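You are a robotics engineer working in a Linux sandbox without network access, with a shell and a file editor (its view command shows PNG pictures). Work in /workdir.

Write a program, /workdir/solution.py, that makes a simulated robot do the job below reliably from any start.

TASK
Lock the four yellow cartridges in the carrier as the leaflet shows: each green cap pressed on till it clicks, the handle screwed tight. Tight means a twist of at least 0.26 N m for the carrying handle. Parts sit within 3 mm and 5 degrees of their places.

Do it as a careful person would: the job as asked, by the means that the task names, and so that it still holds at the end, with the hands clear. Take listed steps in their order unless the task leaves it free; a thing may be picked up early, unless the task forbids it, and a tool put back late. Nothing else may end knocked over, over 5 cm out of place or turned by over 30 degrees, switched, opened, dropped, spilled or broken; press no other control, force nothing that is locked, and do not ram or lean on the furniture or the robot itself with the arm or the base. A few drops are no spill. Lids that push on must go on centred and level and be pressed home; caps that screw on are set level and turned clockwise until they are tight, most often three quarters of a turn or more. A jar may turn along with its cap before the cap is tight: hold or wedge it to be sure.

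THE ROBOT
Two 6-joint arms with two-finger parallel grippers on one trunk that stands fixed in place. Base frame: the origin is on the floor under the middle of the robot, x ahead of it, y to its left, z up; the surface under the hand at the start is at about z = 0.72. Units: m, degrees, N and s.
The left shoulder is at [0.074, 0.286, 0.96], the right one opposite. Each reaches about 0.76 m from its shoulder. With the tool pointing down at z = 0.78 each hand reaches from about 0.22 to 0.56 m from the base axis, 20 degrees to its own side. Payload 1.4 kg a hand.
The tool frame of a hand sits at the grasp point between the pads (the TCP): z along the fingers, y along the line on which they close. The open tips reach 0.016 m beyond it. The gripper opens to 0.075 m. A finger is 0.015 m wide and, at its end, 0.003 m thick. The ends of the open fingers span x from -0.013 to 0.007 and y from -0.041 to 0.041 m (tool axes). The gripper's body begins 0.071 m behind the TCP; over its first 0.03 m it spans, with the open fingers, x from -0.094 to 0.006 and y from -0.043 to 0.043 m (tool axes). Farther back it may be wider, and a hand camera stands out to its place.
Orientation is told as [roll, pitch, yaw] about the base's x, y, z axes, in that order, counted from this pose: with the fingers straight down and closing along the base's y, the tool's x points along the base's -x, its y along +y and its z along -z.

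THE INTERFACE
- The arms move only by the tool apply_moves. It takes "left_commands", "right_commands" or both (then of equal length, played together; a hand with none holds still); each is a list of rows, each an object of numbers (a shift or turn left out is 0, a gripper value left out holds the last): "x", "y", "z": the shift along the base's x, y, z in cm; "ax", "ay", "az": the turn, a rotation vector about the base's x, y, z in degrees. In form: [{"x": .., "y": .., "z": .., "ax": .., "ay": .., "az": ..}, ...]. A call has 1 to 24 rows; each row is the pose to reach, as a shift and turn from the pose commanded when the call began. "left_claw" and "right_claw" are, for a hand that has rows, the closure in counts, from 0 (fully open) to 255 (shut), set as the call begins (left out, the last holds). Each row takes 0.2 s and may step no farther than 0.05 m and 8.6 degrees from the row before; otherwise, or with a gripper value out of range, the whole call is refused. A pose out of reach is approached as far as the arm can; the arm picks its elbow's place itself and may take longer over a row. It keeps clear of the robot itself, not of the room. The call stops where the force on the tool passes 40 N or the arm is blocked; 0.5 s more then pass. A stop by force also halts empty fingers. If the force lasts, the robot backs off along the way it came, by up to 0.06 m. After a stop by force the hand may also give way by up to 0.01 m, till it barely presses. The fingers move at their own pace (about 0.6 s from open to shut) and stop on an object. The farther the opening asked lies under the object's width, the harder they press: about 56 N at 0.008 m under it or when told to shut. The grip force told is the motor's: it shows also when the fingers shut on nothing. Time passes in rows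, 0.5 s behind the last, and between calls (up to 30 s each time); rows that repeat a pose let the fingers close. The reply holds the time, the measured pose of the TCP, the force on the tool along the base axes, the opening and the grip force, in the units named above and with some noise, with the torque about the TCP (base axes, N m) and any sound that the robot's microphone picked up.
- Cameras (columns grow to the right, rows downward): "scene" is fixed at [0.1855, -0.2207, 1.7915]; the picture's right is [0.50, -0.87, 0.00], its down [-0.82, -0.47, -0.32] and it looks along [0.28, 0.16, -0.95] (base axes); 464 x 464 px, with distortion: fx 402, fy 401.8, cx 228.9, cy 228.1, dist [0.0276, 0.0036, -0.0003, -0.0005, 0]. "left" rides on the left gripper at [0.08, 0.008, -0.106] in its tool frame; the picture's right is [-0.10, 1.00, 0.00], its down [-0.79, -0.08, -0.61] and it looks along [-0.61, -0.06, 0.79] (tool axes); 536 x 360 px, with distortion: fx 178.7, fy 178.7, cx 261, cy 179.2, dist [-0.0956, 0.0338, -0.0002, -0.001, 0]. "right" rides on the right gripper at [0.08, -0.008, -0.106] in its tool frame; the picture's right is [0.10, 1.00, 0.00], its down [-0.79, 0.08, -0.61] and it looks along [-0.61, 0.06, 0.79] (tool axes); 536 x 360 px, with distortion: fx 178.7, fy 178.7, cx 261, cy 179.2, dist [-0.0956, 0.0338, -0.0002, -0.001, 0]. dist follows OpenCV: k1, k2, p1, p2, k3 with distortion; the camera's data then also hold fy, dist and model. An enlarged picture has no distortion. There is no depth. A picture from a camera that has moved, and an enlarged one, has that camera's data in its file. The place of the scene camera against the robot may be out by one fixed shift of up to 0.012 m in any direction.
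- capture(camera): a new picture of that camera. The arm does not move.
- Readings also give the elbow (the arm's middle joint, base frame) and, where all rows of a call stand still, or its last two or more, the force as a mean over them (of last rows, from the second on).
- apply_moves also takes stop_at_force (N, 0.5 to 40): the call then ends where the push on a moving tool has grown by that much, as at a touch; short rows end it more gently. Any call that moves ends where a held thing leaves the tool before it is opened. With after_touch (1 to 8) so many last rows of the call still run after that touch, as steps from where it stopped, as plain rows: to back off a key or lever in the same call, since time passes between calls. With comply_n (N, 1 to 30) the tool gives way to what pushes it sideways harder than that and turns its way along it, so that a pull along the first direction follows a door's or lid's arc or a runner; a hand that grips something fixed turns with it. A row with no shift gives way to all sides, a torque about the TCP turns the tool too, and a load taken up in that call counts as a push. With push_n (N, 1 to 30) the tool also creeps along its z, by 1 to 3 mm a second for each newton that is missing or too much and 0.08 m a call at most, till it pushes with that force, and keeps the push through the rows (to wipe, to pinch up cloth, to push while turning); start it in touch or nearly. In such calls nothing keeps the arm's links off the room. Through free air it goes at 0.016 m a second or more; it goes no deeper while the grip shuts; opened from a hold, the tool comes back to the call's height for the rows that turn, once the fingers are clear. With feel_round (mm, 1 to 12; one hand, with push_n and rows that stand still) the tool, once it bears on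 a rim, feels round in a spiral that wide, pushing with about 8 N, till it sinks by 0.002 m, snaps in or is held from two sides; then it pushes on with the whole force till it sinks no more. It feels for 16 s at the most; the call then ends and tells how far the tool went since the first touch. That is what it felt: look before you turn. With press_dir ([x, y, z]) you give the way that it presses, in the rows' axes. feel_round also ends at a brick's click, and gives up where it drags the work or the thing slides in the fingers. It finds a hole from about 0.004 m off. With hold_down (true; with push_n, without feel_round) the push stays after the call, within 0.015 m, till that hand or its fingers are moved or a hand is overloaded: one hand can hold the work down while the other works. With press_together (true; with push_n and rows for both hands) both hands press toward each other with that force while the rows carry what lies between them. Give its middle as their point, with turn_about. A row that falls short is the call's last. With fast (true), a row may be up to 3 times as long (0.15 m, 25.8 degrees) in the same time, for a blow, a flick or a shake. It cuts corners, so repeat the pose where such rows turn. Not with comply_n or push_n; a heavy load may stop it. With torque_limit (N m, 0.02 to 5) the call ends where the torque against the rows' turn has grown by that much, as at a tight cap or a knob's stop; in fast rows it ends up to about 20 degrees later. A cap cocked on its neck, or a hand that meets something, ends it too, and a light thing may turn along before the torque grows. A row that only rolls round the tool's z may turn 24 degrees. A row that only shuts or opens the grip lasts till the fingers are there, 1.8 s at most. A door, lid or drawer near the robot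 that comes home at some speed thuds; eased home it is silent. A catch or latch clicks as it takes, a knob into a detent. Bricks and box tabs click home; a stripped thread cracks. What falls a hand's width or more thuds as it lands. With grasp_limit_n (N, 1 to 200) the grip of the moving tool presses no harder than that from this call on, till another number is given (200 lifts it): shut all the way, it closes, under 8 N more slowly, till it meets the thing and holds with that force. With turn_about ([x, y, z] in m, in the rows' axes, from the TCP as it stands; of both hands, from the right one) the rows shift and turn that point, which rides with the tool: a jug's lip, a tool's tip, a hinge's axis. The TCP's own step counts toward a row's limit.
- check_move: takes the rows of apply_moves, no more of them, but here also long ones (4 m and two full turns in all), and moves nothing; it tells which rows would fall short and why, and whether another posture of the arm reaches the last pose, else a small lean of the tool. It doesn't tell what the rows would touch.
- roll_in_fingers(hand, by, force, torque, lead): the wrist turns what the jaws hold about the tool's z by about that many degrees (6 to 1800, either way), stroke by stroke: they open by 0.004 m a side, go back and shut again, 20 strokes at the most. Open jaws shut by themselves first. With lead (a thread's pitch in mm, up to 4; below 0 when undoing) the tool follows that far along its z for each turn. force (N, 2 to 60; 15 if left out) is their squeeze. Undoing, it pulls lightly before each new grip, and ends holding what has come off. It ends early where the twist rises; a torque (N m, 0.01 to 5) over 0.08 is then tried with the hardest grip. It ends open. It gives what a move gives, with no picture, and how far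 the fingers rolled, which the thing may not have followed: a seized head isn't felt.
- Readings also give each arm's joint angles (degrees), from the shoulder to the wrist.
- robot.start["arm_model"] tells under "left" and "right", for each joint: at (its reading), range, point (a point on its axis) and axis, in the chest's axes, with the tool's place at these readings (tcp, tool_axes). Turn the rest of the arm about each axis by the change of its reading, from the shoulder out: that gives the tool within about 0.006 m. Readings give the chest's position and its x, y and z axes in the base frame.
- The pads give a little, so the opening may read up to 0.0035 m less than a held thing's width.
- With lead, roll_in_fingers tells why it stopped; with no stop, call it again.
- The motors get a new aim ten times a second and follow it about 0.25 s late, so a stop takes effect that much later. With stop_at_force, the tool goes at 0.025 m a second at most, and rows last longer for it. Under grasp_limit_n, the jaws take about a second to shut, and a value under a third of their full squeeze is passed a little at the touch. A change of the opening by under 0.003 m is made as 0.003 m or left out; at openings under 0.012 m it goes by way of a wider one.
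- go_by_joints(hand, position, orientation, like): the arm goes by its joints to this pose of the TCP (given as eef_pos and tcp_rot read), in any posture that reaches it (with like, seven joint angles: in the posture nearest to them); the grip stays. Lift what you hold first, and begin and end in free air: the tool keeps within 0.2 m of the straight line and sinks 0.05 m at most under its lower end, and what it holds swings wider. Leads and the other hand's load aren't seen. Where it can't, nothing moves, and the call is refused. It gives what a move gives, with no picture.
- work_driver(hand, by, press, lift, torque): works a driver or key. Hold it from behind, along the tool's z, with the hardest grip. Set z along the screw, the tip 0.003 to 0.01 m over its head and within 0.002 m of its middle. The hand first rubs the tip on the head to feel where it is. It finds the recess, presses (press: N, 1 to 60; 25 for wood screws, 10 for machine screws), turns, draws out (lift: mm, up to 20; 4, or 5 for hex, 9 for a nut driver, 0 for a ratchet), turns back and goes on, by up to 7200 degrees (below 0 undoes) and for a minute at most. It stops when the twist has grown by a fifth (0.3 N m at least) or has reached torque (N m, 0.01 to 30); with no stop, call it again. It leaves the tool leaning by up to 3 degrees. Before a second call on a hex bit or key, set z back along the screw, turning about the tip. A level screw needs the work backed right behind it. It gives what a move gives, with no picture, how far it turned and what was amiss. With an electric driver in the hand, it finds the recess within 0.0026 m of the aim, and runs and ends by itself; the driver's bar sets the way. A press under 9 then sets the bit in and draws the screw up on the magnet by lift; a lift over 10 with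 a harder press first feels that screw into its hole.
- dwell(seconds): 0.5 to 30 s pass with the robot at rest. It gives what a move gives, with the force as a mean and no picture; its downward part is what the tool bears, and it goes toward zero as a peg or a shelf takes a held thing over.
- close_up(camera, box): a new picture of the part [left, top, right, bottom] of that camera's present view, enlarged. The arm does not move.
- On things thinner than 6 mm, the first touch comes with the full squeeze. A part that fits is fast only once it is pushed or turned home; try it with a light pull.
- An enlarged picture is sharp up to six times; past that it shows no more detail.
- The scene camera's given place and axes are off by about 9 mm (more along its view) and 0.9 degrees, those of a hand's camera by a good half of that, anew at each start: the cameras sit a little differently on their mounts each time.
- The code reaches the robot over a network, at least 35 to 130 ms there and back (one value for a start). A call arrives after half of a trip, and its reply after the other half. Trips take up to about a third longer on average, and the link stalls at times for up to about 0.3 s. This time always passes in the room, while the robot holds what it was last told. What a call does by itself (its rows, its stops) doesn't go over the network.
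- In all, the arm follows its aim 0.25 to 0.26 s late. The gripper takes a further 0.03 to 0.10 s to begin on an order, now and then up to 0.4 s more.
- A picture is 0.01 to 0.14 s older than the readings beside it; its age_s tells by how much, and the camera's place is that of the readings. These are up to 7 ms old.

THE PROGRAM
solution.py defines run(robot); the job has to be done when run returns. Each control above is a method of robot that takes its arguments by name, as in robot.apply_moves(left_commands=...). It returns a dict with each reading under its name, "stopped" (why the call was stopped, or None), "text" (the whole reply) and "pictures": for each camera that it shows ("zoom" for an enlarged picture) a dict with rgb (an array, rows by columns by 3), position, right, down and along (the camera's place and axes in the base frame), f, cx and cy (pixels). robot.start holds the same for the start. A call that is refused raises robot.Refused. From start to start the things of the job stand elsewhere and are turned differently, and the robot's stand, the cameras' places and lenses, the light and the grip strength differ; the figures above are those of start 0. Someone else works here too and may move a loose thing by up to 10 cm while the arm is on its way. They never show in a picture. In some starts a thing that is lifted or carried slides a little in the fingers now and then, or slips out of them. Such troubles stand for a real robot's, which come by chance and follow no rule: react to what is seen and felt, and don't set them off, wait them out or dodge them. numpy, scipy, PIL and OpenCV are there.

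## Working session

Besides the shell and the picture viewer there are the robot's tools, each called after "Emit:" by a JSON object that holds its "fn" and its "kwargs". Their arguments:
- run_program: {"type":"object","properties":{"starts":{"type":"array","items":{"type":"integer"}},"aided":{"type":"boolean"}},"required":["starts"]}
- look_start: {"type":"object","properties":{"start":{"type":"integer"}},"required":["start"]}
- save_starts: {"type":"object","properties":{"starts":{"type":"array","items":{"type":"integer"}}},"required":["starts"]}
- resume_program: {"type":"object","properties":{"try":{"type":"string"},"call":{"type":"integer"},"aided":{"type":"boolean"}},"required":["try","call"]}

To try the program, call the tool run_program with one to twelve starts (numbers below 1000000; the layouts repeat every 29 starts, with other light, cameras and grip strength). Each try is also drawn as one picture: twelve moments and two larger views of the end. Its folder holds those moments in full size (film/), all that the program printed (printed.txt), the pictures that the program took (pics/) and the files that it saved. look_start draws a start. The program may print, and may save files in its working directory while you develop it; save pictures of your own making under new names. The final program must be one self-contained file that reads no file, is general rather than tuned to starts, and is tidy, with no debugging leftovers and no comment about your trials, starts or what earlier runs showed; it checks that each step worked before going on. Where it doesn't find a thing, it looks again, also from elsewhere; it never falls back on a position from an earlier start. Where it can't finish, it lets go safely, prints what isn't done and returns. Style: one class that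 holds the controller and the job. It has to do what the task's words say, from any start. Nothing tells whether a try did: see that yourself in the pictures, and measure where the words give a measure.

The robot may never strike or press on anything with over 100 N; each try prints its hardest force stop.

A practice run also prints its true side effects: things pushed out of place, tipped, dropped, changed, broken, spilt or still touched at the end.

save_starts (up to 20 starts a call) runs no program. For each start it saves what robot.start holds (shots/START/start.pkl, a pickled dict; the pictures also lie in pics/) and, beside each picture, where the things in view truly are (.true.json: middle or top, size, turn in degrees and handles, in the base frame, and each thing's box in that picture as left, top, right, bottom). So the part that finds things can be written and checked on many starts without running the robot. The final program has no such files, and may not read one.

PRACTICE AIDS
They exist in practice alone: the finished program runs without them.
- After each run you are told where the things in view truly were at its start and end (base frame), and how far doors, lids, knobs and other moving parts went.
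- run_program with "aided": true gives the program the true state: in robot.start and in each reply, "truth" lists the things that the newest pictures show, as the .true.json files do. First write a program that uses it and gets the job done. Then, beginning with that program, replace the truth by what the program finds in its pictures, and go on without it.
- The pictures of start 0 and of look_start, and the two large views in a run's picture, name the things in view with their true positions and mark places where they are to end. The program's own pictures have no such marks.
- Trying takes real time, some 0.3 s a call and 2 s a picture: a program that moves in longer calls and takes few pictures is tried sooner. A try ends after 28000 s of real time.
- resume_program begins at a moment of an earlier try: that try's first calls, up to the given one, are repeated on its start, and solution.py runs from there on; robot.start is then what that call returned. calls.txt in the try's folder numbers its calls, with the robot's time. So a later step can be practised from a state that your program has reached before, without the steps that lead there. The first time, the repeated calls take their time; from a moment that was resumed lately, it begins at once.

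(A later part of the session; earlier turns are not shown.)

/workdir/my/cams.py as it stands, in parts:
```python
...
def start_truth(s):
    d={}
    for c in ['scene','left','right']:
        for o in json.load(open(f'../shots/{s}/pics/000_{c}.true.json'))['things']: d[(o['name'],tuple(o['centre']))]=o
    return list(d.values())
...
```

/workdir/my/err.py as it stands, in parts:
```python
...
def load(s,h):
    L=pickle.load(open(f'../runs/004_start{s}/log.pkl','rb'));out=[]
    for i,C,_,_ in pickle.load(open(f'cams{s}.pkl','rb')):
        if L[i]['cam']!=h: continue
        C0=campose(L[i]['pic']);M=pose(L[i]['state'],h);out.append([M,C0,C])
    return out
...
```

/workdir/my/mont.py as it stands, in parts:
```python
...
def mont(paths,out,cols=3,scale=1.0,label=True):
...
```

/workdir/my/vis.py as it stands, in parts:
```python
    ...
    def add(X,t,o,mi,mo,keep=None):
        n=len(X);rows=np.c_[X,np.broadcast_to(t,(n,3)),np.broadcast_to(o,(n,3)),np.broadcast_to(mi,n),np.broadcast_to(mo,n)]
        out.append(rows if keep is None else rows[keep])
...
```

```bash
cd /workdir; cat my/vis.py; cat my/dim2.json; cat my/err.py
```

```text
from lib import *
import cv2
from types import SimpleNamespace as NS
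OTHER,BLUE,GREEN,YELLOW,BLACK,STEEL=range(6)
def lathe(profile,mats,M=np.eye(4),faint=()):
    p=np.array(profile,float)/1000
    return NS(kind='lathe',p=p,mat=np.broadcast_to(mats,len(p)-1),M=M,faint=faint)
def plate(half,corner,z0,z1,hole=0):
    return NS(kind='plate',half=half/1000,corner=corner/1000,z0=z0/1000,z1=z1/1000,hole=hole/1000,M=np.eye(4))
def shapes(d):
    P=[(a*d['pitch']/1000,b*d['pitch']/1000) for a in(1,-1) for b in(1,-1)]
    S={}
    S['cap']=[lathe([(0,-9),(d['cap_r0'],-9),(d['cap_r0'],d['cap_z1']),(d['cap_r1'],d['cap_h']),(0,d['cap_h'])],GREEN,faint=(2,))]
    S['can']=[lathe([(0,0),(33,0),(33,d['can_z0']),(d['can_r'],d['can_z0']),(d['can_r'],d['can_z1']),(d['seam_r'],d['can_z1']),(d['seam_r'],d['seam_z']),(29,167),(24,174),(16,178),(d['flange_r'],d['flange_z']),(16.5,182),(5.5,182),(5.5,184),(2,184),(2,191),(0,191)],[STEEL]*3+[YELLOW]+[STEEL]*12)]
    S['base']=[plate(d['base_half'],d['base_c'],0,d['base_t'])]+[lathe([(d['p_ro'],d['base_t']),(d['p_ro'],d['p_h']),(d['p_rc'],d['p_h']),(d['p_ri'],d['p_hc']),(d['p_ri'],d['base_t'])],BLUE,T([*p,0]),faint=(2,)) for p in P]+[lathe([(9,d['base_t']),(9,d['rod_h']),(3.8,d['rod_h']),(3.8,216),(0,216)],STEEL)]
    S['yoke']=[plate(75,d['y_c'],0,d['y_t'],d['y_hole']),lathe([(d['boss_r'],d['y_t']),(d['boss_r'],26),(d['bore'],26),(d['bore'],0)],BLUE)]
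    S['handle']=[lathe([(0,0),(16,0),(16,d['h_col']),(d['h_stem'],d['h_col']),(d['h_stem'],d['h_z']),(0,d['h_z'])],BLACK),lathe([(0,-29),(d['h_end'],-29),(d['h_r'],-d['h_l']),(d['h_r'],d['h_l']),(d['h_end'],29),(0,29)],BLACK,T([0,0,d['h_z']/1000],Ry(90)))]
    return S
DIM=dict(pitch=40,cap_r0=12.5,cap_z1=-8,cap_r1=11,cap_h=9,can_z0=3.5,can_r=32.6,can_z1=163,seam_r=33.2,seam_z=167,flange_r=19.5,flange_z=180,base_half=83,base_c=30,base_t=5,p_ro=38.5,p_h=22,p_rc=36.5,p_ri=34.5,p_hc=19,rod_h=180,y_c=12,y_t=4,y_hole=24.5,boss_r=15,bore=4.5,h_col=14,h_stem=11,h_z=40.5,h_end=6.5,h_r=8.5,h_l=27)
HOLES=np.array([[1,1],[1,-1],[-1,1],[-1,-1]])*0.04
def app(M,X): return X@M[:3,:3].T+M[:3,3]
def hit(s,o,d):
    """nearest hit of rays o+t d with solid s (own frame)"""
    with np.errstate(all='ignore'):
        if s.kind=='plate':
            best=np.full(len(d),np.inf)
            for z in (s.z0,s.z1):
                t=(z-o[2])/d[:,2];q=np.abs(o[:2]+t[:,None]*d[:,:2])
                okk=(np.linalg.norm(np.maximum(q-(s.half-s.corner),0),axis=1)<s.corner)&(np.linalg.norm(q-0.04,axis=1)>=s.hole)&(t>0)
                best=np.where(okk&(t<best),t,best)
            return best,np.full(len(d),BLUE)
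        r0,z0,r1,z1=s.p[:-1,0],s.p[:-1,1],s.p[1:,0],s.p[1:,1]
        flat=np.abs(z1-z0)<1e-9;k=np.where(flat,0,(r1-r0)/np.where(flat,1,z1-z0))
        dz=d[:,2:];g=r0+k*(o[2]-z0)
        dd=(d[:,:2]**2).sum(1)[:,None];od=(d[:,:2]@o[:2])[:,None];oo=o[:2]@o[:2]
        a=dd-(k*dz)**2;b=od-g*k*dz;root=np.sqrt(b*b-a*(oo-g*g))
        best=np.full(a.shape,np.inf)
        for t in((-b-root)/a,(-b+root)/a):
            z=o[2]+t*dz
            best=np.where(((z-z0)*(z-z1)<=0)&(t>0)&(t<best),t,best)
        t=(z0-o[2])/dz;r=np.sqrt(oo+2*t*od+t*t*dd)
        best=np.where(flat,np.where(((r-r0)*(r-r1)<=0)&(t>0),t,np.inf),best)
        i=best.argmin(1)
        return best[np.arange(len(d)),i],s.mat[i]
def cast(world,eye,d):
    depth=np.full(len(d),np.inf);mat=np.zeros(len(d),int)
    for M,solids in world:
        for s in solids:
            I=inv(M@s.M);t,m=hit(s,app(I,eye),d@I[:3,:3].T)
            mat=np.where(t<depth,m,mat);depth=np.minimum(t,depth)
    return depth,mat
def contours(s,eye,step):
    """points, tangents, outward direction, inner and outer material (outer -1: an outline)"""
    out=[]
    def add(X,t,o,mi,mo,keep=None):
        n=len(X);rows=np.c_[X,np.broadcast_to(t,(n,3)),np.broadcast_to(o,(n,3)),np.broadcast_to(mi,n),np.broadcast_to(mo,n)]
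        out.append(rows if keep is None else rows[keep])
    def ring(r):
        a=(np.arange(n:=int(np.clip(2*np.pi*r/step,16,120)))+0.5)*2*np.pi/n
        return np.c_[np.cos(a),np.sin(a),0*a]
    Z=np.array([0,0,1.])
    if s.kind=='plate':
        c=s.half-s.corner;line=np.linspace(-c,c,int(2*c/step)+2)
        e=ring(s.corner);XY=[e*s.corner+np.sign(e)*c];N=[e]
        for k in range(4):
            R=Rz(90*k);XY.append(np.c_[line*0+s.half,line,line*0]@R.T);N.append(np.tile(R[:,0],(len(line),1)))
        if s.hole:
            e=ring(s.hole)
            for h in HOLES: XY.append(e*s.hole+[*h,0]);N.append(-e)
        X=np.vstack(XY);N=np.vstack(N);front=((eye-X)*N).sum(1)>0
        X[:,2]=np.where(front==(eye[2]>s.z1),s.z0,s.z1)
        add(X,np.cross(Z,N),N+np.where(X[:,2:]>s.z0,1,-1)*Z,BLUE,-1)
        return out[0]
    p=s.p;g=np.diff(p,axis=0);g/=np.linalg.norm(g,axis=1)[:,None];nr=np.c_[g[:,1],-g[:,0]]
    for i in range(1,len(p)-1):
        e=ring(p[i,0]);X=e*p[i,0]+Z*p[i,1];v=eye-X
        n0,n1=e*nr[i-1,0]+Z*nr[i-1,1],e*nr[i,0]+Z*nr[i,1]
        f0,f1=(v*n0).sum(1)>0,(v*n1).sum(1)>0
        convex=g[i-1,0]*g[i,1]-g[i-1,1]*g[i,0]>0
        t=np.cross(Z,e)
        if convex: add(X,t,n0+n1,np.where(f0,s.mat[i-1],s.mat[i]),-1,f0!=f1)
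        if s.mat[i-1]!=s.mat[i]:
            add(X,t,e*g[i-1,0]+Z*g[i-1,1],s.mat[i-1],s.mat[i],f0&(f1|(not convex)))
            add(X,t,-e*g[i,0]-Z*g[i,1],s.mat[i],s.mat[i-1],f1&~f0&(not convex))
        elif convex and i not in s.faint: add(X,t,n0,s.mat[i],s.mat[i],f0&f1)
    rho=math.hypot(eye[0],eye[1]);phi=math.atan2(eye[1],eye[0])
    for i in range(len(p)-1):
        if nr[i,0]<0.2: continue
        c=(nr[i]@p[i]-nr[i,1]*eye[2])/(nr[i,0]*rho+1e-12)
        n=int(np.linalg.norm(p[i+1]-p[i])/step+0.5)
        if abs(c)>=1 or n<1: continue
        q=p[i]+(p[i+1]-p[i])*((np.arange(n)+0.5)/n)[:,None]
        for a in(phi+math.acos(c),phi-math.acos(c)):
            e=np.array([math.cos(a),math.sin(a),0])
            add(q[:,:1]*e+q[:,1:]*Z,e*g[i,0]+Z*g[i,1],e*nr[i,0]+Z*nr[i,1],s.mat[i],-1)
    return np.vstack(out)
def likeness(rgb):
    rgb=np.asarray(rgb,np.float32);R,G,B=rgb[...,0],rgb[...,1],rgb[...,2];s=R+G+B+12
    ramp=lambda v,a,b:np.clip((v-a)/(b-a),0,1)
    blue=ramp((B-R)/s,0.04,0.14)*ramp((B-G)/s,0,0.04)
    green=ramp((G-np.maximum(R,B))/s,0.04,0.14)
    yellow=ramp((np.minimum(G,R)-B)/s,0.22,0.31)*ramp((R-G)/s,-0.02,0.03)
    black=ramp(np.abs(R-B)/s,0.14,0.07)*ramp(s,380,280)*(1-green)
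    steel=(1-yellow)*(1-blue)*(1-green)*ramp(np.abs(R-B)/s,0.16,0.08)
    return np.stack([0*s,blue,green,yellow,black,steel],-1)
def proj(P,Y):
    z=np.maximum(Y[:,2],1e-3);x=Y[:,0]/z;y=Y[:,1]/z
    if P.get('dist') is not None:
        k1,k2,p1,p2,k3=P['dist'];r2=x*x+y*y;g=1+k1*r2+k2*r2*r2+k3*r2**3
        x,y=x*g+2*p1*x*y+p2*(r2+2*x*x),y*g+p1*(r2+2*y*y)+2*p2*x*y
    return np.c_[P['cx']+P['f']*x,P['cy']+P.get('fy',P['f'])*y]
def samples(P,C,M,solids,world,px=7,use=None):
    """visible contour samples of one thing: X in its frame, image place, normal, inner/outer material"""
    eye=C[:3,3];rows=[]
    step=px*max(np.linalg.norm(M[:3,3]-eye),0.08)/P['f']
    for s in solids:
        c=contours(s,app(inv(M@s.M),eye),step)
        rows.append(np.c_[app(s.M,c[:,:3]),c[:,3:6]@s.M[:3,:3].T,c[:,6:9]@s.M[:3,:3].T,c[:,9:]])
    c=np.vstack(rows);A=inv(C)@M;Y=app(A,c[:,:3]);u=proj(P,Y);H,W=P['rgb'].shape[:2]
    k=(Y[:,2]>0.02)&(u[:,0]>4)&(u[:,0]<W-5)&(u[:,1]>4)&(u[:,1]<H-5)&(np.hypot(Y[:,0],Y[:,1])<2.2*Y[:,2])
    k&=~((c[:,9]==STEEL)&(c[:,10]==STEEL))
    c,Y,u=c[k],Y[k],u[k]
    t=proj(P,Y+1e-4*c[:,3:6]@A[:3,:3].T)-u;o=proj(P,Y+1e-4*c[:,6:9]@A[:3,:3].T)-u
    n=np.c_[t[:,1],-t[:,0]];n/=np.linalg.norm(n,axis=1)[:,None]+1e-12;n*=np.where((n*o).sum(1)<0,-1,1)[:,None]
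    mi,mo=c[:,9].astype(int),c[:,10].astype(int)
    side=np.c_[n,0*n[:,0]]*Y[:,2:]/P['f']*1.5
    rays=np.vstack([Y+side,Y-side])@C[:3,:3].T
    depth,mat=cast(world,eye,rays);N=len(Y);tol=0.005/np.linalg.norm(Y,axis=1)
    k=(depth[:N]>1-tol-2*np.linalg.norm(side,axis=1)/np.linalg.norm(Y,axis=1))&(depth[N:]>1-12*tol)&(mat[N:]==mi)
    mo=mat[:N]
    k&=~((mi==STEEL)&(mo==STEEL))&~((mi==BLACK)&(mo==BLACK))
    return NS(X=c[k,:3],u=u[k],n=n[k],mi=mi[k],mo=mo[k])
def search(P,S,reach):
    """offset of best edge along each normal and its strength"""
    if 'img' not in P: P['img']=cv2.GaussianBlur(P['rgb'].astype(np.float32),(0,0),0.8)
    if not len(S.u): return np.zeros(0),np.zeros(0)
    m=int(reach)+4;s=np.arange(-m,m+1,dtype=np.float32);tn=np.c_[-S.n[:,1],S.n[:,0]]
    prof=0
    for a in(-1.5,0,1.5):
        q=((S.u+a*tn)[:,None]+s[None,:,None]*S.n[:,None]).astype(np.float32)
        prof=prof+cv2.remap(P['img'],q[...,0],q[...,1],cv2.INTER_LINEAR,borderMode=cv2.BORDER_REPLICATE)/3
    g=np.linalg.norm(prof[:,2:]-prof[:,:-2],axis=2)[:,2:-2]
    like=np.take_along_axis(likeness(prof),S.mi[:,None,None],2)[...,0]
    a,b=like[:,:-6],like[:,6:]
    gate=np.where((S.mi==S.mo)[:,None],a*b,np.clip(a-b,0,1))
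    lum=prof.sum(2)[:,3:-3]/3+20
    peak=np.zeros_like(g,bool);peak[:,1:-1]=(g[:,1:-1]>=g[:,2:])&(g[:,1:-1]>g[:,:-2])
    s=s[3:-3];strength=np.minimum(g/lum/0.12,1)*gate*peak
    i=(strength*(0.3+0.7*np.minimum(g/lum/0.5,1))*np.exp(-0.5*(s/(0.7*reach))**2)).argmax(1).clip(1,len(s)-2);k=np.arange(len(i))
    l,c,r=g[k,i-1],g[k,i],g[k,i+1]
    return s[i]+np.clip(0.5*(l-r)/(l-2*c+r-1e-9),-0.5,0.5),strength[k,i]
def twist(x): return T(x[3:6],rv(x[:3]))
def draw(P,Ss,scale=2):
    im=cv2.resize(P['rgb'],None,fx=scale,fy=scale,interpolation=cv2.INTER_CUBIC)
    for S in Ss:
        for j,u in enumerate(S.u):
            w=getattr(S,'w',None)
            cv2.circle(im,tuple(np.round((u*scale+(scale-1)/2)*16).astype(int)),18,(255,0,0) if w is not None and w[j]<0.2 else (255,255,255),-1,cv2.LINE_AA,4)
    return im
def truth_world(truth,SH):
    W=[]
    for o in truth:
        c=np.array(o['centre'],float);n=o['name']
        if n.startswith('yellow') and o['tilt']==0: W.append(('can',T([*c[:2],0.735])))
        if n.startswith('green') and o['tilt']==0: W.append(('cap',T(c)))
        if n=='carrier base': W.append(('base',T([*c[:2],0.735])))
        if n=='yoke plate': W.append(('yoke',T([*c[:2],0.747])))
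    return W
def fit_cam(Ps,C,W,SH,reaches=(14,10,7,5,3,3),sig=(0.06,0.01)):
    x=np.zeros(6);world=[(M,SH[k]) for k,M in W]
    for reach in reaches:
        C1=C@twist(x);obs=[]
        for P in Ps:
            if P['f']>200 and reach>7: continue
            for k,M in W:
                S=samples(P,C1,M,SH[k],world);S.d,S.w=search(P,S,reach);S.w[S.mi==STEEL]=0
                if reach>5: S.w[S.mi==S.mo]=0
                obs.append((P,M,S))
        def res(x):
            I=inv(C@twist(x));return np.concatenate([((proj(P,app(I@M,S.X))-S.u)*S.n).sum(1)-S.d for P,M,S in obs])
        w0=np.concatenate([S.w for _,_,S in obs]);pr=1/np.repeat(sig,3)**2
        for it in range(4):
            r=res(x);J=np.array([(res(x+1e-5*e)-r)/1e-5 for e in np.eye(6)]).T
            w=w0/(1+(r/(reach/4))**2)**2
            H=J.T@(J*w[:,None])+np.diag(pr)
            x=x-np.linalg.solve(H,J.T@(w*r)+pr*x)
    return C@twist(x),obs,np.sqrt((w*r*r).sum()/w.sum()),w.sum()/len(w),H
{"pitch": 39.92427064283054, "cap_r0": 12.36089352564548, "cap_z1": -8, "cap_r1": 10.904660882229265, "cap_h": 7.433236897885735, "can_z0": 3.0, "can_r": 32.53717904807599, "can_z1": 158.61525155904738, "seam_r": 33.2, "seam_z": 167, "flange_r": 19.5, "flange_z": 180, "base_half": 82.20902727051936, "base_c": 30.0, "base_t": 7.362658367818093, "p_ro": 38.591829480851544, "p_h": 28.760739763843613, "p_rc": 35.5, "p_ri": 33.926606530095185, "p_hc": 26.290448346481345, "rod_h": 180, "y_c": 14.0, "y_t": 3.977721481519458, "y_hole": 24.36074615352411, "boss_r": 14.910865251570133, "bore": 4.5, "h_col": 14, "h_stem": 11, "h_z": 40.5, "h_end": 6.5, "h_r": 8.5, "h_l": 27}from lib import *
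from scipy.optimize import least_squares
def twist(x): return T(x[3:6],rv(x[:3]))
def grav(h,q):
    F=fk(h,q,True);ms=[(F[1],[0,0,0.13],1.47),(F[2],[0.12,0,0.054],0.98),(F[3],[0.05,0,0],0.47),(F[4],[0.0,0,0],0.4),(F[6],[-0.044,0,-0.09],0.6)]
    P=[(M@[*c,1])[:3] for M,c,m in ms];s=SG[h]
    ax=[-s*F[0][:3,2],F[1][:3,1],F[2][:3,1],F[3][:3,1],s*F[4][:3,2],-s*F[5][:3,0]]
    return np.array([sum(ax[j]@np.cross(P[i]-F[j][:3,3],[0,0,-9.81*ms[i][2]]) for i in range(max(j-1,0),5)) for j in range(6)])
def load(s,h):
    L=pickle.load(open(f'../runs/004_start{s}/log.pkl','rb'));out=[]
    for i,C,_,_ in pickle.load(open(f'cams{s}.pkl','rb')):
        if L[i]['cam']!=h: continue
        C0=campose(L[i]['pic']);M=pose(L[i]['state'],h);out.append([M,C0,C])
    return out
if __name__=='__main__':
  for s in (5,8):
    for h in SG:
        d=load(s,h);A=np.array([inv(M)@C0 for M,C0,C in d]);K=T(A[:,:3,3].mean(0),Ro.from_matrix(A[:,:3,:3]).mean().as_matrix())
        print(s,h,'mount',K[:3,3]*1000,A[:,:3,3].std(0)*1000,K[:3,:3].T.ravel())
        Q=[ik(h,C0@inv(K)) for M,C0,C in d];G=[grav(h,q) for q in Q]
        def run(use):
            def res(x):
                r=[]
                for q,g,(M,C0,C) in zip(Q,G,d):
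                    B=T([0.06,0.3*SG[h],0.92]);qq=q+x[:6]+('g' in use)*x[12:18]*g+('s' in use)*x[18:24]*np.tanh(g/0.03)+('k' in use)*x[30:36]*(q-[0,0,90,0,90,0])/57
                    E=inv(B@twist(('b' in use)*x[24:30]*[.01745,.01745,.01745,.001,.001,.001])@inv(B)@fk(h,qq)@K@twist(x[6:12]*[.01745,.01745,.01745,.001,.001,.001]))@C
                    r+=[*(np.degrees(Ro.from_matrix(E[:3,:3]).as_rotvec())*5),*(E[:3,3]*1000)]
                return np.r_[r,x*0.1]
            o=least_squares(res,np.zeros(36),loss='soft_l1');r=o.fun[:-36].reshape(-1,6)
            print('  ',use.ljust(5),'rms deg',r[:,:3].std(0)/5,'mm',r[:,3:].std(0));return o.x
        x=run('');print('     ',np.round(x[:12],2))
        x=run('g');print('     ',np.round(x[:18],2));x=run('gs');print('     ',np.round(x[:24],2));run('gsb');run('gsbk')
```

```bash
cd /workdir; ls start0/pics shots/0 shots/0/pics; python3 - <<'E'
import json
t=json.load(open('shots/0/pics/000_scene.true.json')) if __import__('os').path.exists('shots/0/pics/000_scene.true.json') else None
print(type(t))
for o in (t if isinstance(t,list) else t.get('things',t)): print(o)
E
cat solution.py | head -60; cat my/mont.py; cat my/cams.py
```

```text
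shots/0:
pics
start.pkl

shots/0/pics:
000_left.json
000_left.png
000_left.true.json
000_right.json
000_right.png
000_right.true.json
000_scene.json
000_scene.png
000_scene.true.json

start0/pics:
000_left.json
000_left.png
000_right.json
000_right.png
000_scene.json
000_scene.png
<class 'dict'>
{'name': 'yellow gas cartridge', 'centre': [0.726, 0.217, 0.754], 'size': [0.066, 0.066, 0.191], 'yaw': 90.0, 'tilt': 90, 'foot_top_z': [0.708, 0.799], 'box': [167, 90, 217, 148]}
{'name': 'yellow gas cartridge', 'centre': [0.54, 0.343, 0.83], 'size': [0.066, 0.066, 0.191], 'yaw': -17.0, 'tilt': 0, 'foot_top_z': [0.735, 0.926], 'box': [95, 103, 137, 158]}
{'name': 'yellow gas cartridge', 'centre': [0.323, 0.152, 0.83], 'size': [0.066, 0.066, 0.191], 'yaw': 93.0, 'tilt': 0, 'foot_top_z': [0.735, 0.926], 'box': [127, 240, 150, 253]}
{'name': 'yellow gas cartridge', 'centre': [0.392, 0.368, 0.83], 'size': [0.066, 0.066, 0.191], 'yaw': -105.0, 'tilt': 0, 'foot_top_z': [0.735, 0.926], 'box': [51, 144, 96, 194]}
{'name': 'yoke plate', 'centre': [0.485, -0.365, 0.76], 'size': [0.15, 0.15, 0.026], 'yaw': -90.0, 'tilt': 0, 'foot_top_z': [0.747, 0.773], 'box': [300, 247, 375, 324]}
{'name': 'carrying handle', 'centre': [0.538, -0.238, 0.748], 'size': [0.058, 0.032, 0.049], 'yaw': -92.0, 'tilt': 103, 'foot_top_z': [0.726, 0.77], 'box': [289, 232, 313, 256]}
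{'name': 'green stem cap', 'centre': [0.468, -0.229, 0.744], 'size': [0.025, 0.025, 0.018], 'yaw': 24.0, 'tilt': 0, 'foot_top_z': [0.735, 0.753], 'box': [282, 259, 292, 270]}
{'name': 'green stem cap', 'centre': [0.593, -0.318, 0.744], 'size': [0.025, 0.025, 0.018], 'yaw': -9.0, 'tilt': 0, 'foot_top_z': [0.735, 0.753], 'box': [333, 236, 344, 247]}
{'name': 'green stem cap', 'centre': [0.441, -0.147, 0.744], 'size': [0.025, 0.025, 0.018], 'yaw': 76.0, 'tilt': 0, 'foot_top_z': [0.735, 0.753]}
{'name': 'green stem cap', 'centre': [0.332, -0.22, 0.744], 'size': [0.025, 0.025, 0.018], 'yaw': -143.0, 'tilt': 0, 'foot_top_z': [0.735, 0.753], 'box': [259, 302, 264, 313]}
{'name': 'carrier base', 'centre': [0.455, -0.03, 0.843], 'size': [0.166, 0.166, 0.216], 'yaw': -90.0, 'tilt': 0, 'foot_top_z': [0.735, 0.951], 'box': [182, 197, 226, 259]}
{'name': 'cartridge board', 'centre': [0.435, -0.03, 0.733], 'size': [0.88, 0.33, 0.027], 'yaw': -90.0, 'tilt': 0, 'foot_top_z': [0.72, 0.747], 'box': [58, 128, 392, 383]}
import sys; sys.path.insert(0,'/workdir/my')
from lib import *
def run(robot):
    D=Dev(robot)
    for h in SG:
        M=D.cmd[h];D.jmove(h,tool(M[:3,3]*[1,1,0]+[0,0,1.06],0,20));D.jmove(h,tool([0.26,0.33*SG[h],1.08],0,25))
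    h='left';M0=tool([0.47,0.0,1.02],-30,32);D.jmove(h,M0)
    def e(M=M0): return np.round((pose(D.last,h)-M)[:3,3]*1000,1)
    print('arrive',e())
    for i in range(4): D.last=robot.dwell(seconds=0.5);print('dwell',e())
    for ax in range(3):
        out=[]
        for d in (1,2,3,4,3,2,1,0,-1,0):
            M=M0.copy();M[ax,3]+=d/1000;D.move(h,M);out.append(e())
        print('axis',ax);print(np.array(out).T)
    rng=np.random.default_rng(0)
    for k in range(5):
        G=M0.copy();G[:3,3]+=rng.normal(0,0.01,3);D.move(h,G,hold=1);out=[e(G)]
        for i in range(4):
            C=D.cmd[h].copy();C[:3,3]-=e(G)/1000*0.8;D.move(h,C);out.append(e(G))
        print('servo',*out)
    for k in range(5):
        G=M0.copy();G[:3,3]+=rng.normal(0,0.01,3);out=[]
        for rep in range(2):
            d=np.array([1,1,1.,1,1,1])*(1 if rep else -1);q=ik(h,G)
            D.move(h,[fk(h,q+d*a) for a in (1,1,-0.7,-0.7,0.45,0.45,-0.3,-0.3,0.15,0.15,0)]);out.append(e(G))
        print('dither',*out)
    M=pose(D.last,h)
    for i in range(3):
        P=robot.capture(camera=h)['pictures'][h];D.last=robot.dwell(seconds=0.5);print((inv(pose(D.last,h))@campose(P))[:3,3]*1000,joints(D.last,h)-ik(h,pose(D.last,h)))
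import sys
from PIL import Image, ImageDraw
def mont(paths,out,cols=3,scale=1.0,label=True):
    ims=[Image.open(p).convert('RGB') if isinstance(p,str) else Image.fromarray(p) for p in paths]
    ims=[i.resize((int(i.width*scale),int(i.height*scale)),Image.LANCZOS) for i in ims]
    w=max(i.width for i in ims);h=max(i.height for i in ims)
    rows=(len(ims)+cols-1)//cols
    M=Image.new('RGB',(w*cols,h*rows))
    d=ImageDraw.Draw(M)
    for k,i in enumerate(ims):
        M.paste(i,((k%cols)*w,(k//cols)*h))
        if label and isinstance(paths[k],str): d.text(((k%cols)*w+2,(k//cols)*h+2),'/'.join(paths[k].split('/')[-3:]),fill=(255,0,255))
    M.save(out)
if __name__=='__main__':
    mont(sys.argv[4:],sys.argv[1],int(sys.argv[2]),float(sys.argv[3]))
from vis import *
from mont import mont
import time,sys
SH=shapes(DIM)
def start_truth(s):
    d={}
    for c in ['scene','left','right']:
        for o in json.load(open(f'../shots/{s}/pics/000_{c}.true.json'))['things']: d[(o['name'],tuple(o['centre']))]=o
    return list(d.values())
if __name__=='__main__':
  for s in (5,8):
    L=pickle.load(open(f'../runs/004_start{s}/log.pkl','rb'))
    W=truth_world(start_truth(s),SH);out=[]
    for i in range(1,len(L),2):
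        Ps=[L[i]['pic'],L[i+1]['pic']];C0=campose(Ps[0])
        C,obs,rms,fr,H=fit_cam(Ps,C0,W,SH,(20,20,14,10,7,7,5,3,3))
        out.append((i,C,rms,fr))
        if i%8==1: print(i,L[i]['cam'],round(rms,2),round(fr,2),(C-C0)[:3,3]*1000,np.degrees(Ro.from_matrix(C[:3,:3]@C0[:3,:3].T).as_rotvec()))
        if s==5 and i==21: mont([draw(P,[S for Q,_,S in obs if Q is P]) for P in Ps],'a.png',2,0.9)
    print(np.round([o[3] for o in out],2))
    pickle.dump(out,open(f'cams{s}.pkl','wb'))
```

View /workdir/start0/pics/000_scene.png

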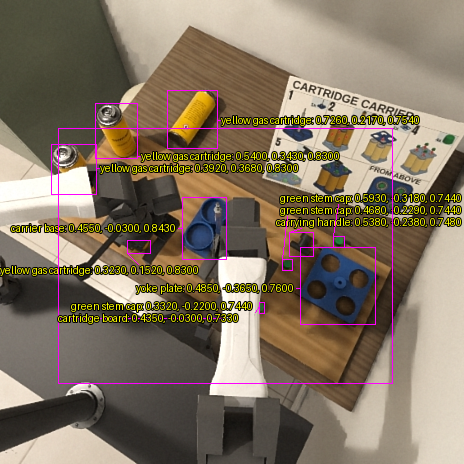

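```bash
cd /workdir/my; python3 - <<'E'
from cams import *
names=set()
for s in range(20):
    t=start_truth(s);b=[o for o in t if o['name']=='carrier base'][0]['centre']
    out=[]
    for o in t:
        names.add(o['name']);c=np.array(o['centre'])-[b[0],b[1],0]
        k={'yellow gas cartridge':'Y','green stem cap':'g','carrying handle':'H'}.get(o['name'])
        if 'leaf' in o['name']: k='L'
        if k: out.append(f"{k}({c[0]*1000:.0f},{c[1]*1000:.0f}"+(f",y{o['yaw']:.0f}" if k in 'HL' or o['tilt'] else '')+(f",t{o['tilt']}" if o['tilt'] not in(0,103) else '')+')')
    print(s,b[:2],' '.join(sorted(out)))
print(names)
L=pickle.load(open('../runs/004_start5/log.pkl','rb'))
mont([L[i]['pic']['rgb'] for i in (1,21,55,81)],'a.png',2,1.0)
E
```

```text
0 [0.455, -0.03] H(83,-208,y-92) Y(-132,182) Y(-63,398) Y(271,247,y90,t90) Y(85,373) g(-123,-190) g(-14,-117) g(13,-199) g(138,-288)
1 [0.405, -0.03] H(-118,-226,y90) Y(-42,411) Y(-95,272) Y(275,124,y90,t90) Y(96,297) g(-144,-96) g(-179,-247) g(-32,121) g(27,-223)
2 [0.405, -0.08] H(140,116,y63,t104) L(273,-176,y-93) Y(-149,295) Y(-53,151) Y(110,227) Y(75,406) g(-141,-120) g(-178,-12) g(5,-187) g(93,-198)
3 [0.355, 0.02] H(-129,-144,y-31) L(305,-216,y-87) Y(-130,173) Y(-29,419) Y(113,94,y74,t90) Y(126,402) g(-134,-28) g(114,-52) g(127,-213) g(53,-121)
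4 [0.455, 0.02] H(-157,-188,y161) L(305,-203,y-84) Y(-149,168) Y(-19,141) Y(279,115,y92,t90) Y(284,239,y93,t90) g(-177,-133) g(-93,-135) g(138,-270) g(52,-213)
5 [0.505, 0.02] H(-130,-227,y58) Y(-154,183) Y(-37,166) Y(101,397) Y(50,287) g(-155,-20) g(11,-188) g(123,15) g(130,-123)
6 [0.405, -0.03] H(25,134,y-139) Y(-90,170) Y(118,237) Y(28,406) Y(281,370,y-93,t90) g(-139,37) g(-83,-113) g(119,-114) g(122,0)
7 [0.455, -0.03] H(-133,-155,y170) Y(-114,303) Y(-142,84) Y(14,380) Y(59,273) g(-146,-74) g(-166,-220) g(113,-152) g(54,-198)
8 [0.355, 0.02] H(121,-186,y178) L(325,-191,y-81) Y(-148,119) Y(-66,345) Y(112,316) Y(35,182) g(-176,-283) g(-85,-180) g(0,-225) g(41,-114)
9 [0.405, 0.02] H(107,132,y37) Y(-132,67) Y(-52,354) Y(54,425) Y(95,222) g(-69,-213) g(128,59) g(55,-117) g(99,-189)
10 [0.405, -0.08] H(73,-123,y12) L(276,-250,y-90) Y(-143,-29) Y(-23,286) Y(138,348) Y(99,196) g(-120,-156) g(-163,-178) g(0,-212) g(117,-23)
11 [0.455, -0.03] H(2,-194,y-102) Y(-110,320) Y(-143,202) Y(-6,193) Y(89,318) g(-19,-131) g(139,47) g(71,115) g(87,-175)
12 [0.405, -0.03] H(-26,-158,y31) Y(-130,156) Y(-145,0) Y(3,173) Y(31,415) g(-108,-120) g(140,-325) g(87,-119) g(93,-220)
13 [0.405, 0.02] H(162,-50,y86,t133) Y(-110,165) Y(-35,392) Y(-60,273) Y(42,170) g(-71,-118) g(127,-225) g(140,71) g(16,-161)
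14 [0.355, -0.08] H(157,97,y66,t133) L(331,-180,y-101) Y(-145,225) Y(-34,186) Y(38,315) Y(96,196) g(-146,104) g(-153,-116) g(-68,-138) g(141,-16)
15 [0.505, 0.02] H(-159,-196,y90) Y(-125,154) Y(-47,258) Y(112,257) Y(73,140) g(-13,129) g(-95,-220) g(115,-88) g(192,48,y99,t180)
16 [0.455, 0.02] H(64,-210,y-121) Y(-119,154) Y(-121,321) Y(71,377) Y(74,246) g(-137,49) g(-176,-170) g(119,-185) g(141,50)
17 [0.405, -0.03] H(129,-126,y-74) Y(-115,157) Y(-138,25) Y(-35,353) Y(74,236) g(-163,-201) g(-20,-122) g(8,-167) g(93,-197)
18 [0.455, -0.03] H(46,-184,y-10) Y(-141,215) Y(-22,244) Y(1,401) Y(122,345) g(-117,-103) g(-137,-195) g(-43,-193) g(119,-221)
19 [0.455, -0.03] H(-170,-167,y-89) Y(-37,402) Y(-43,303) Y(127,138) Y(283,264,y-92,t90) g(-13,-217) g(-134,-74) g(-45,-148) g(62,141)
{'carrying handle', 'carrier leaflet', 'green stem cap', 'cartridge board', 'carrier base', 'yellow gas cartridge', 'yoke plate'}
```

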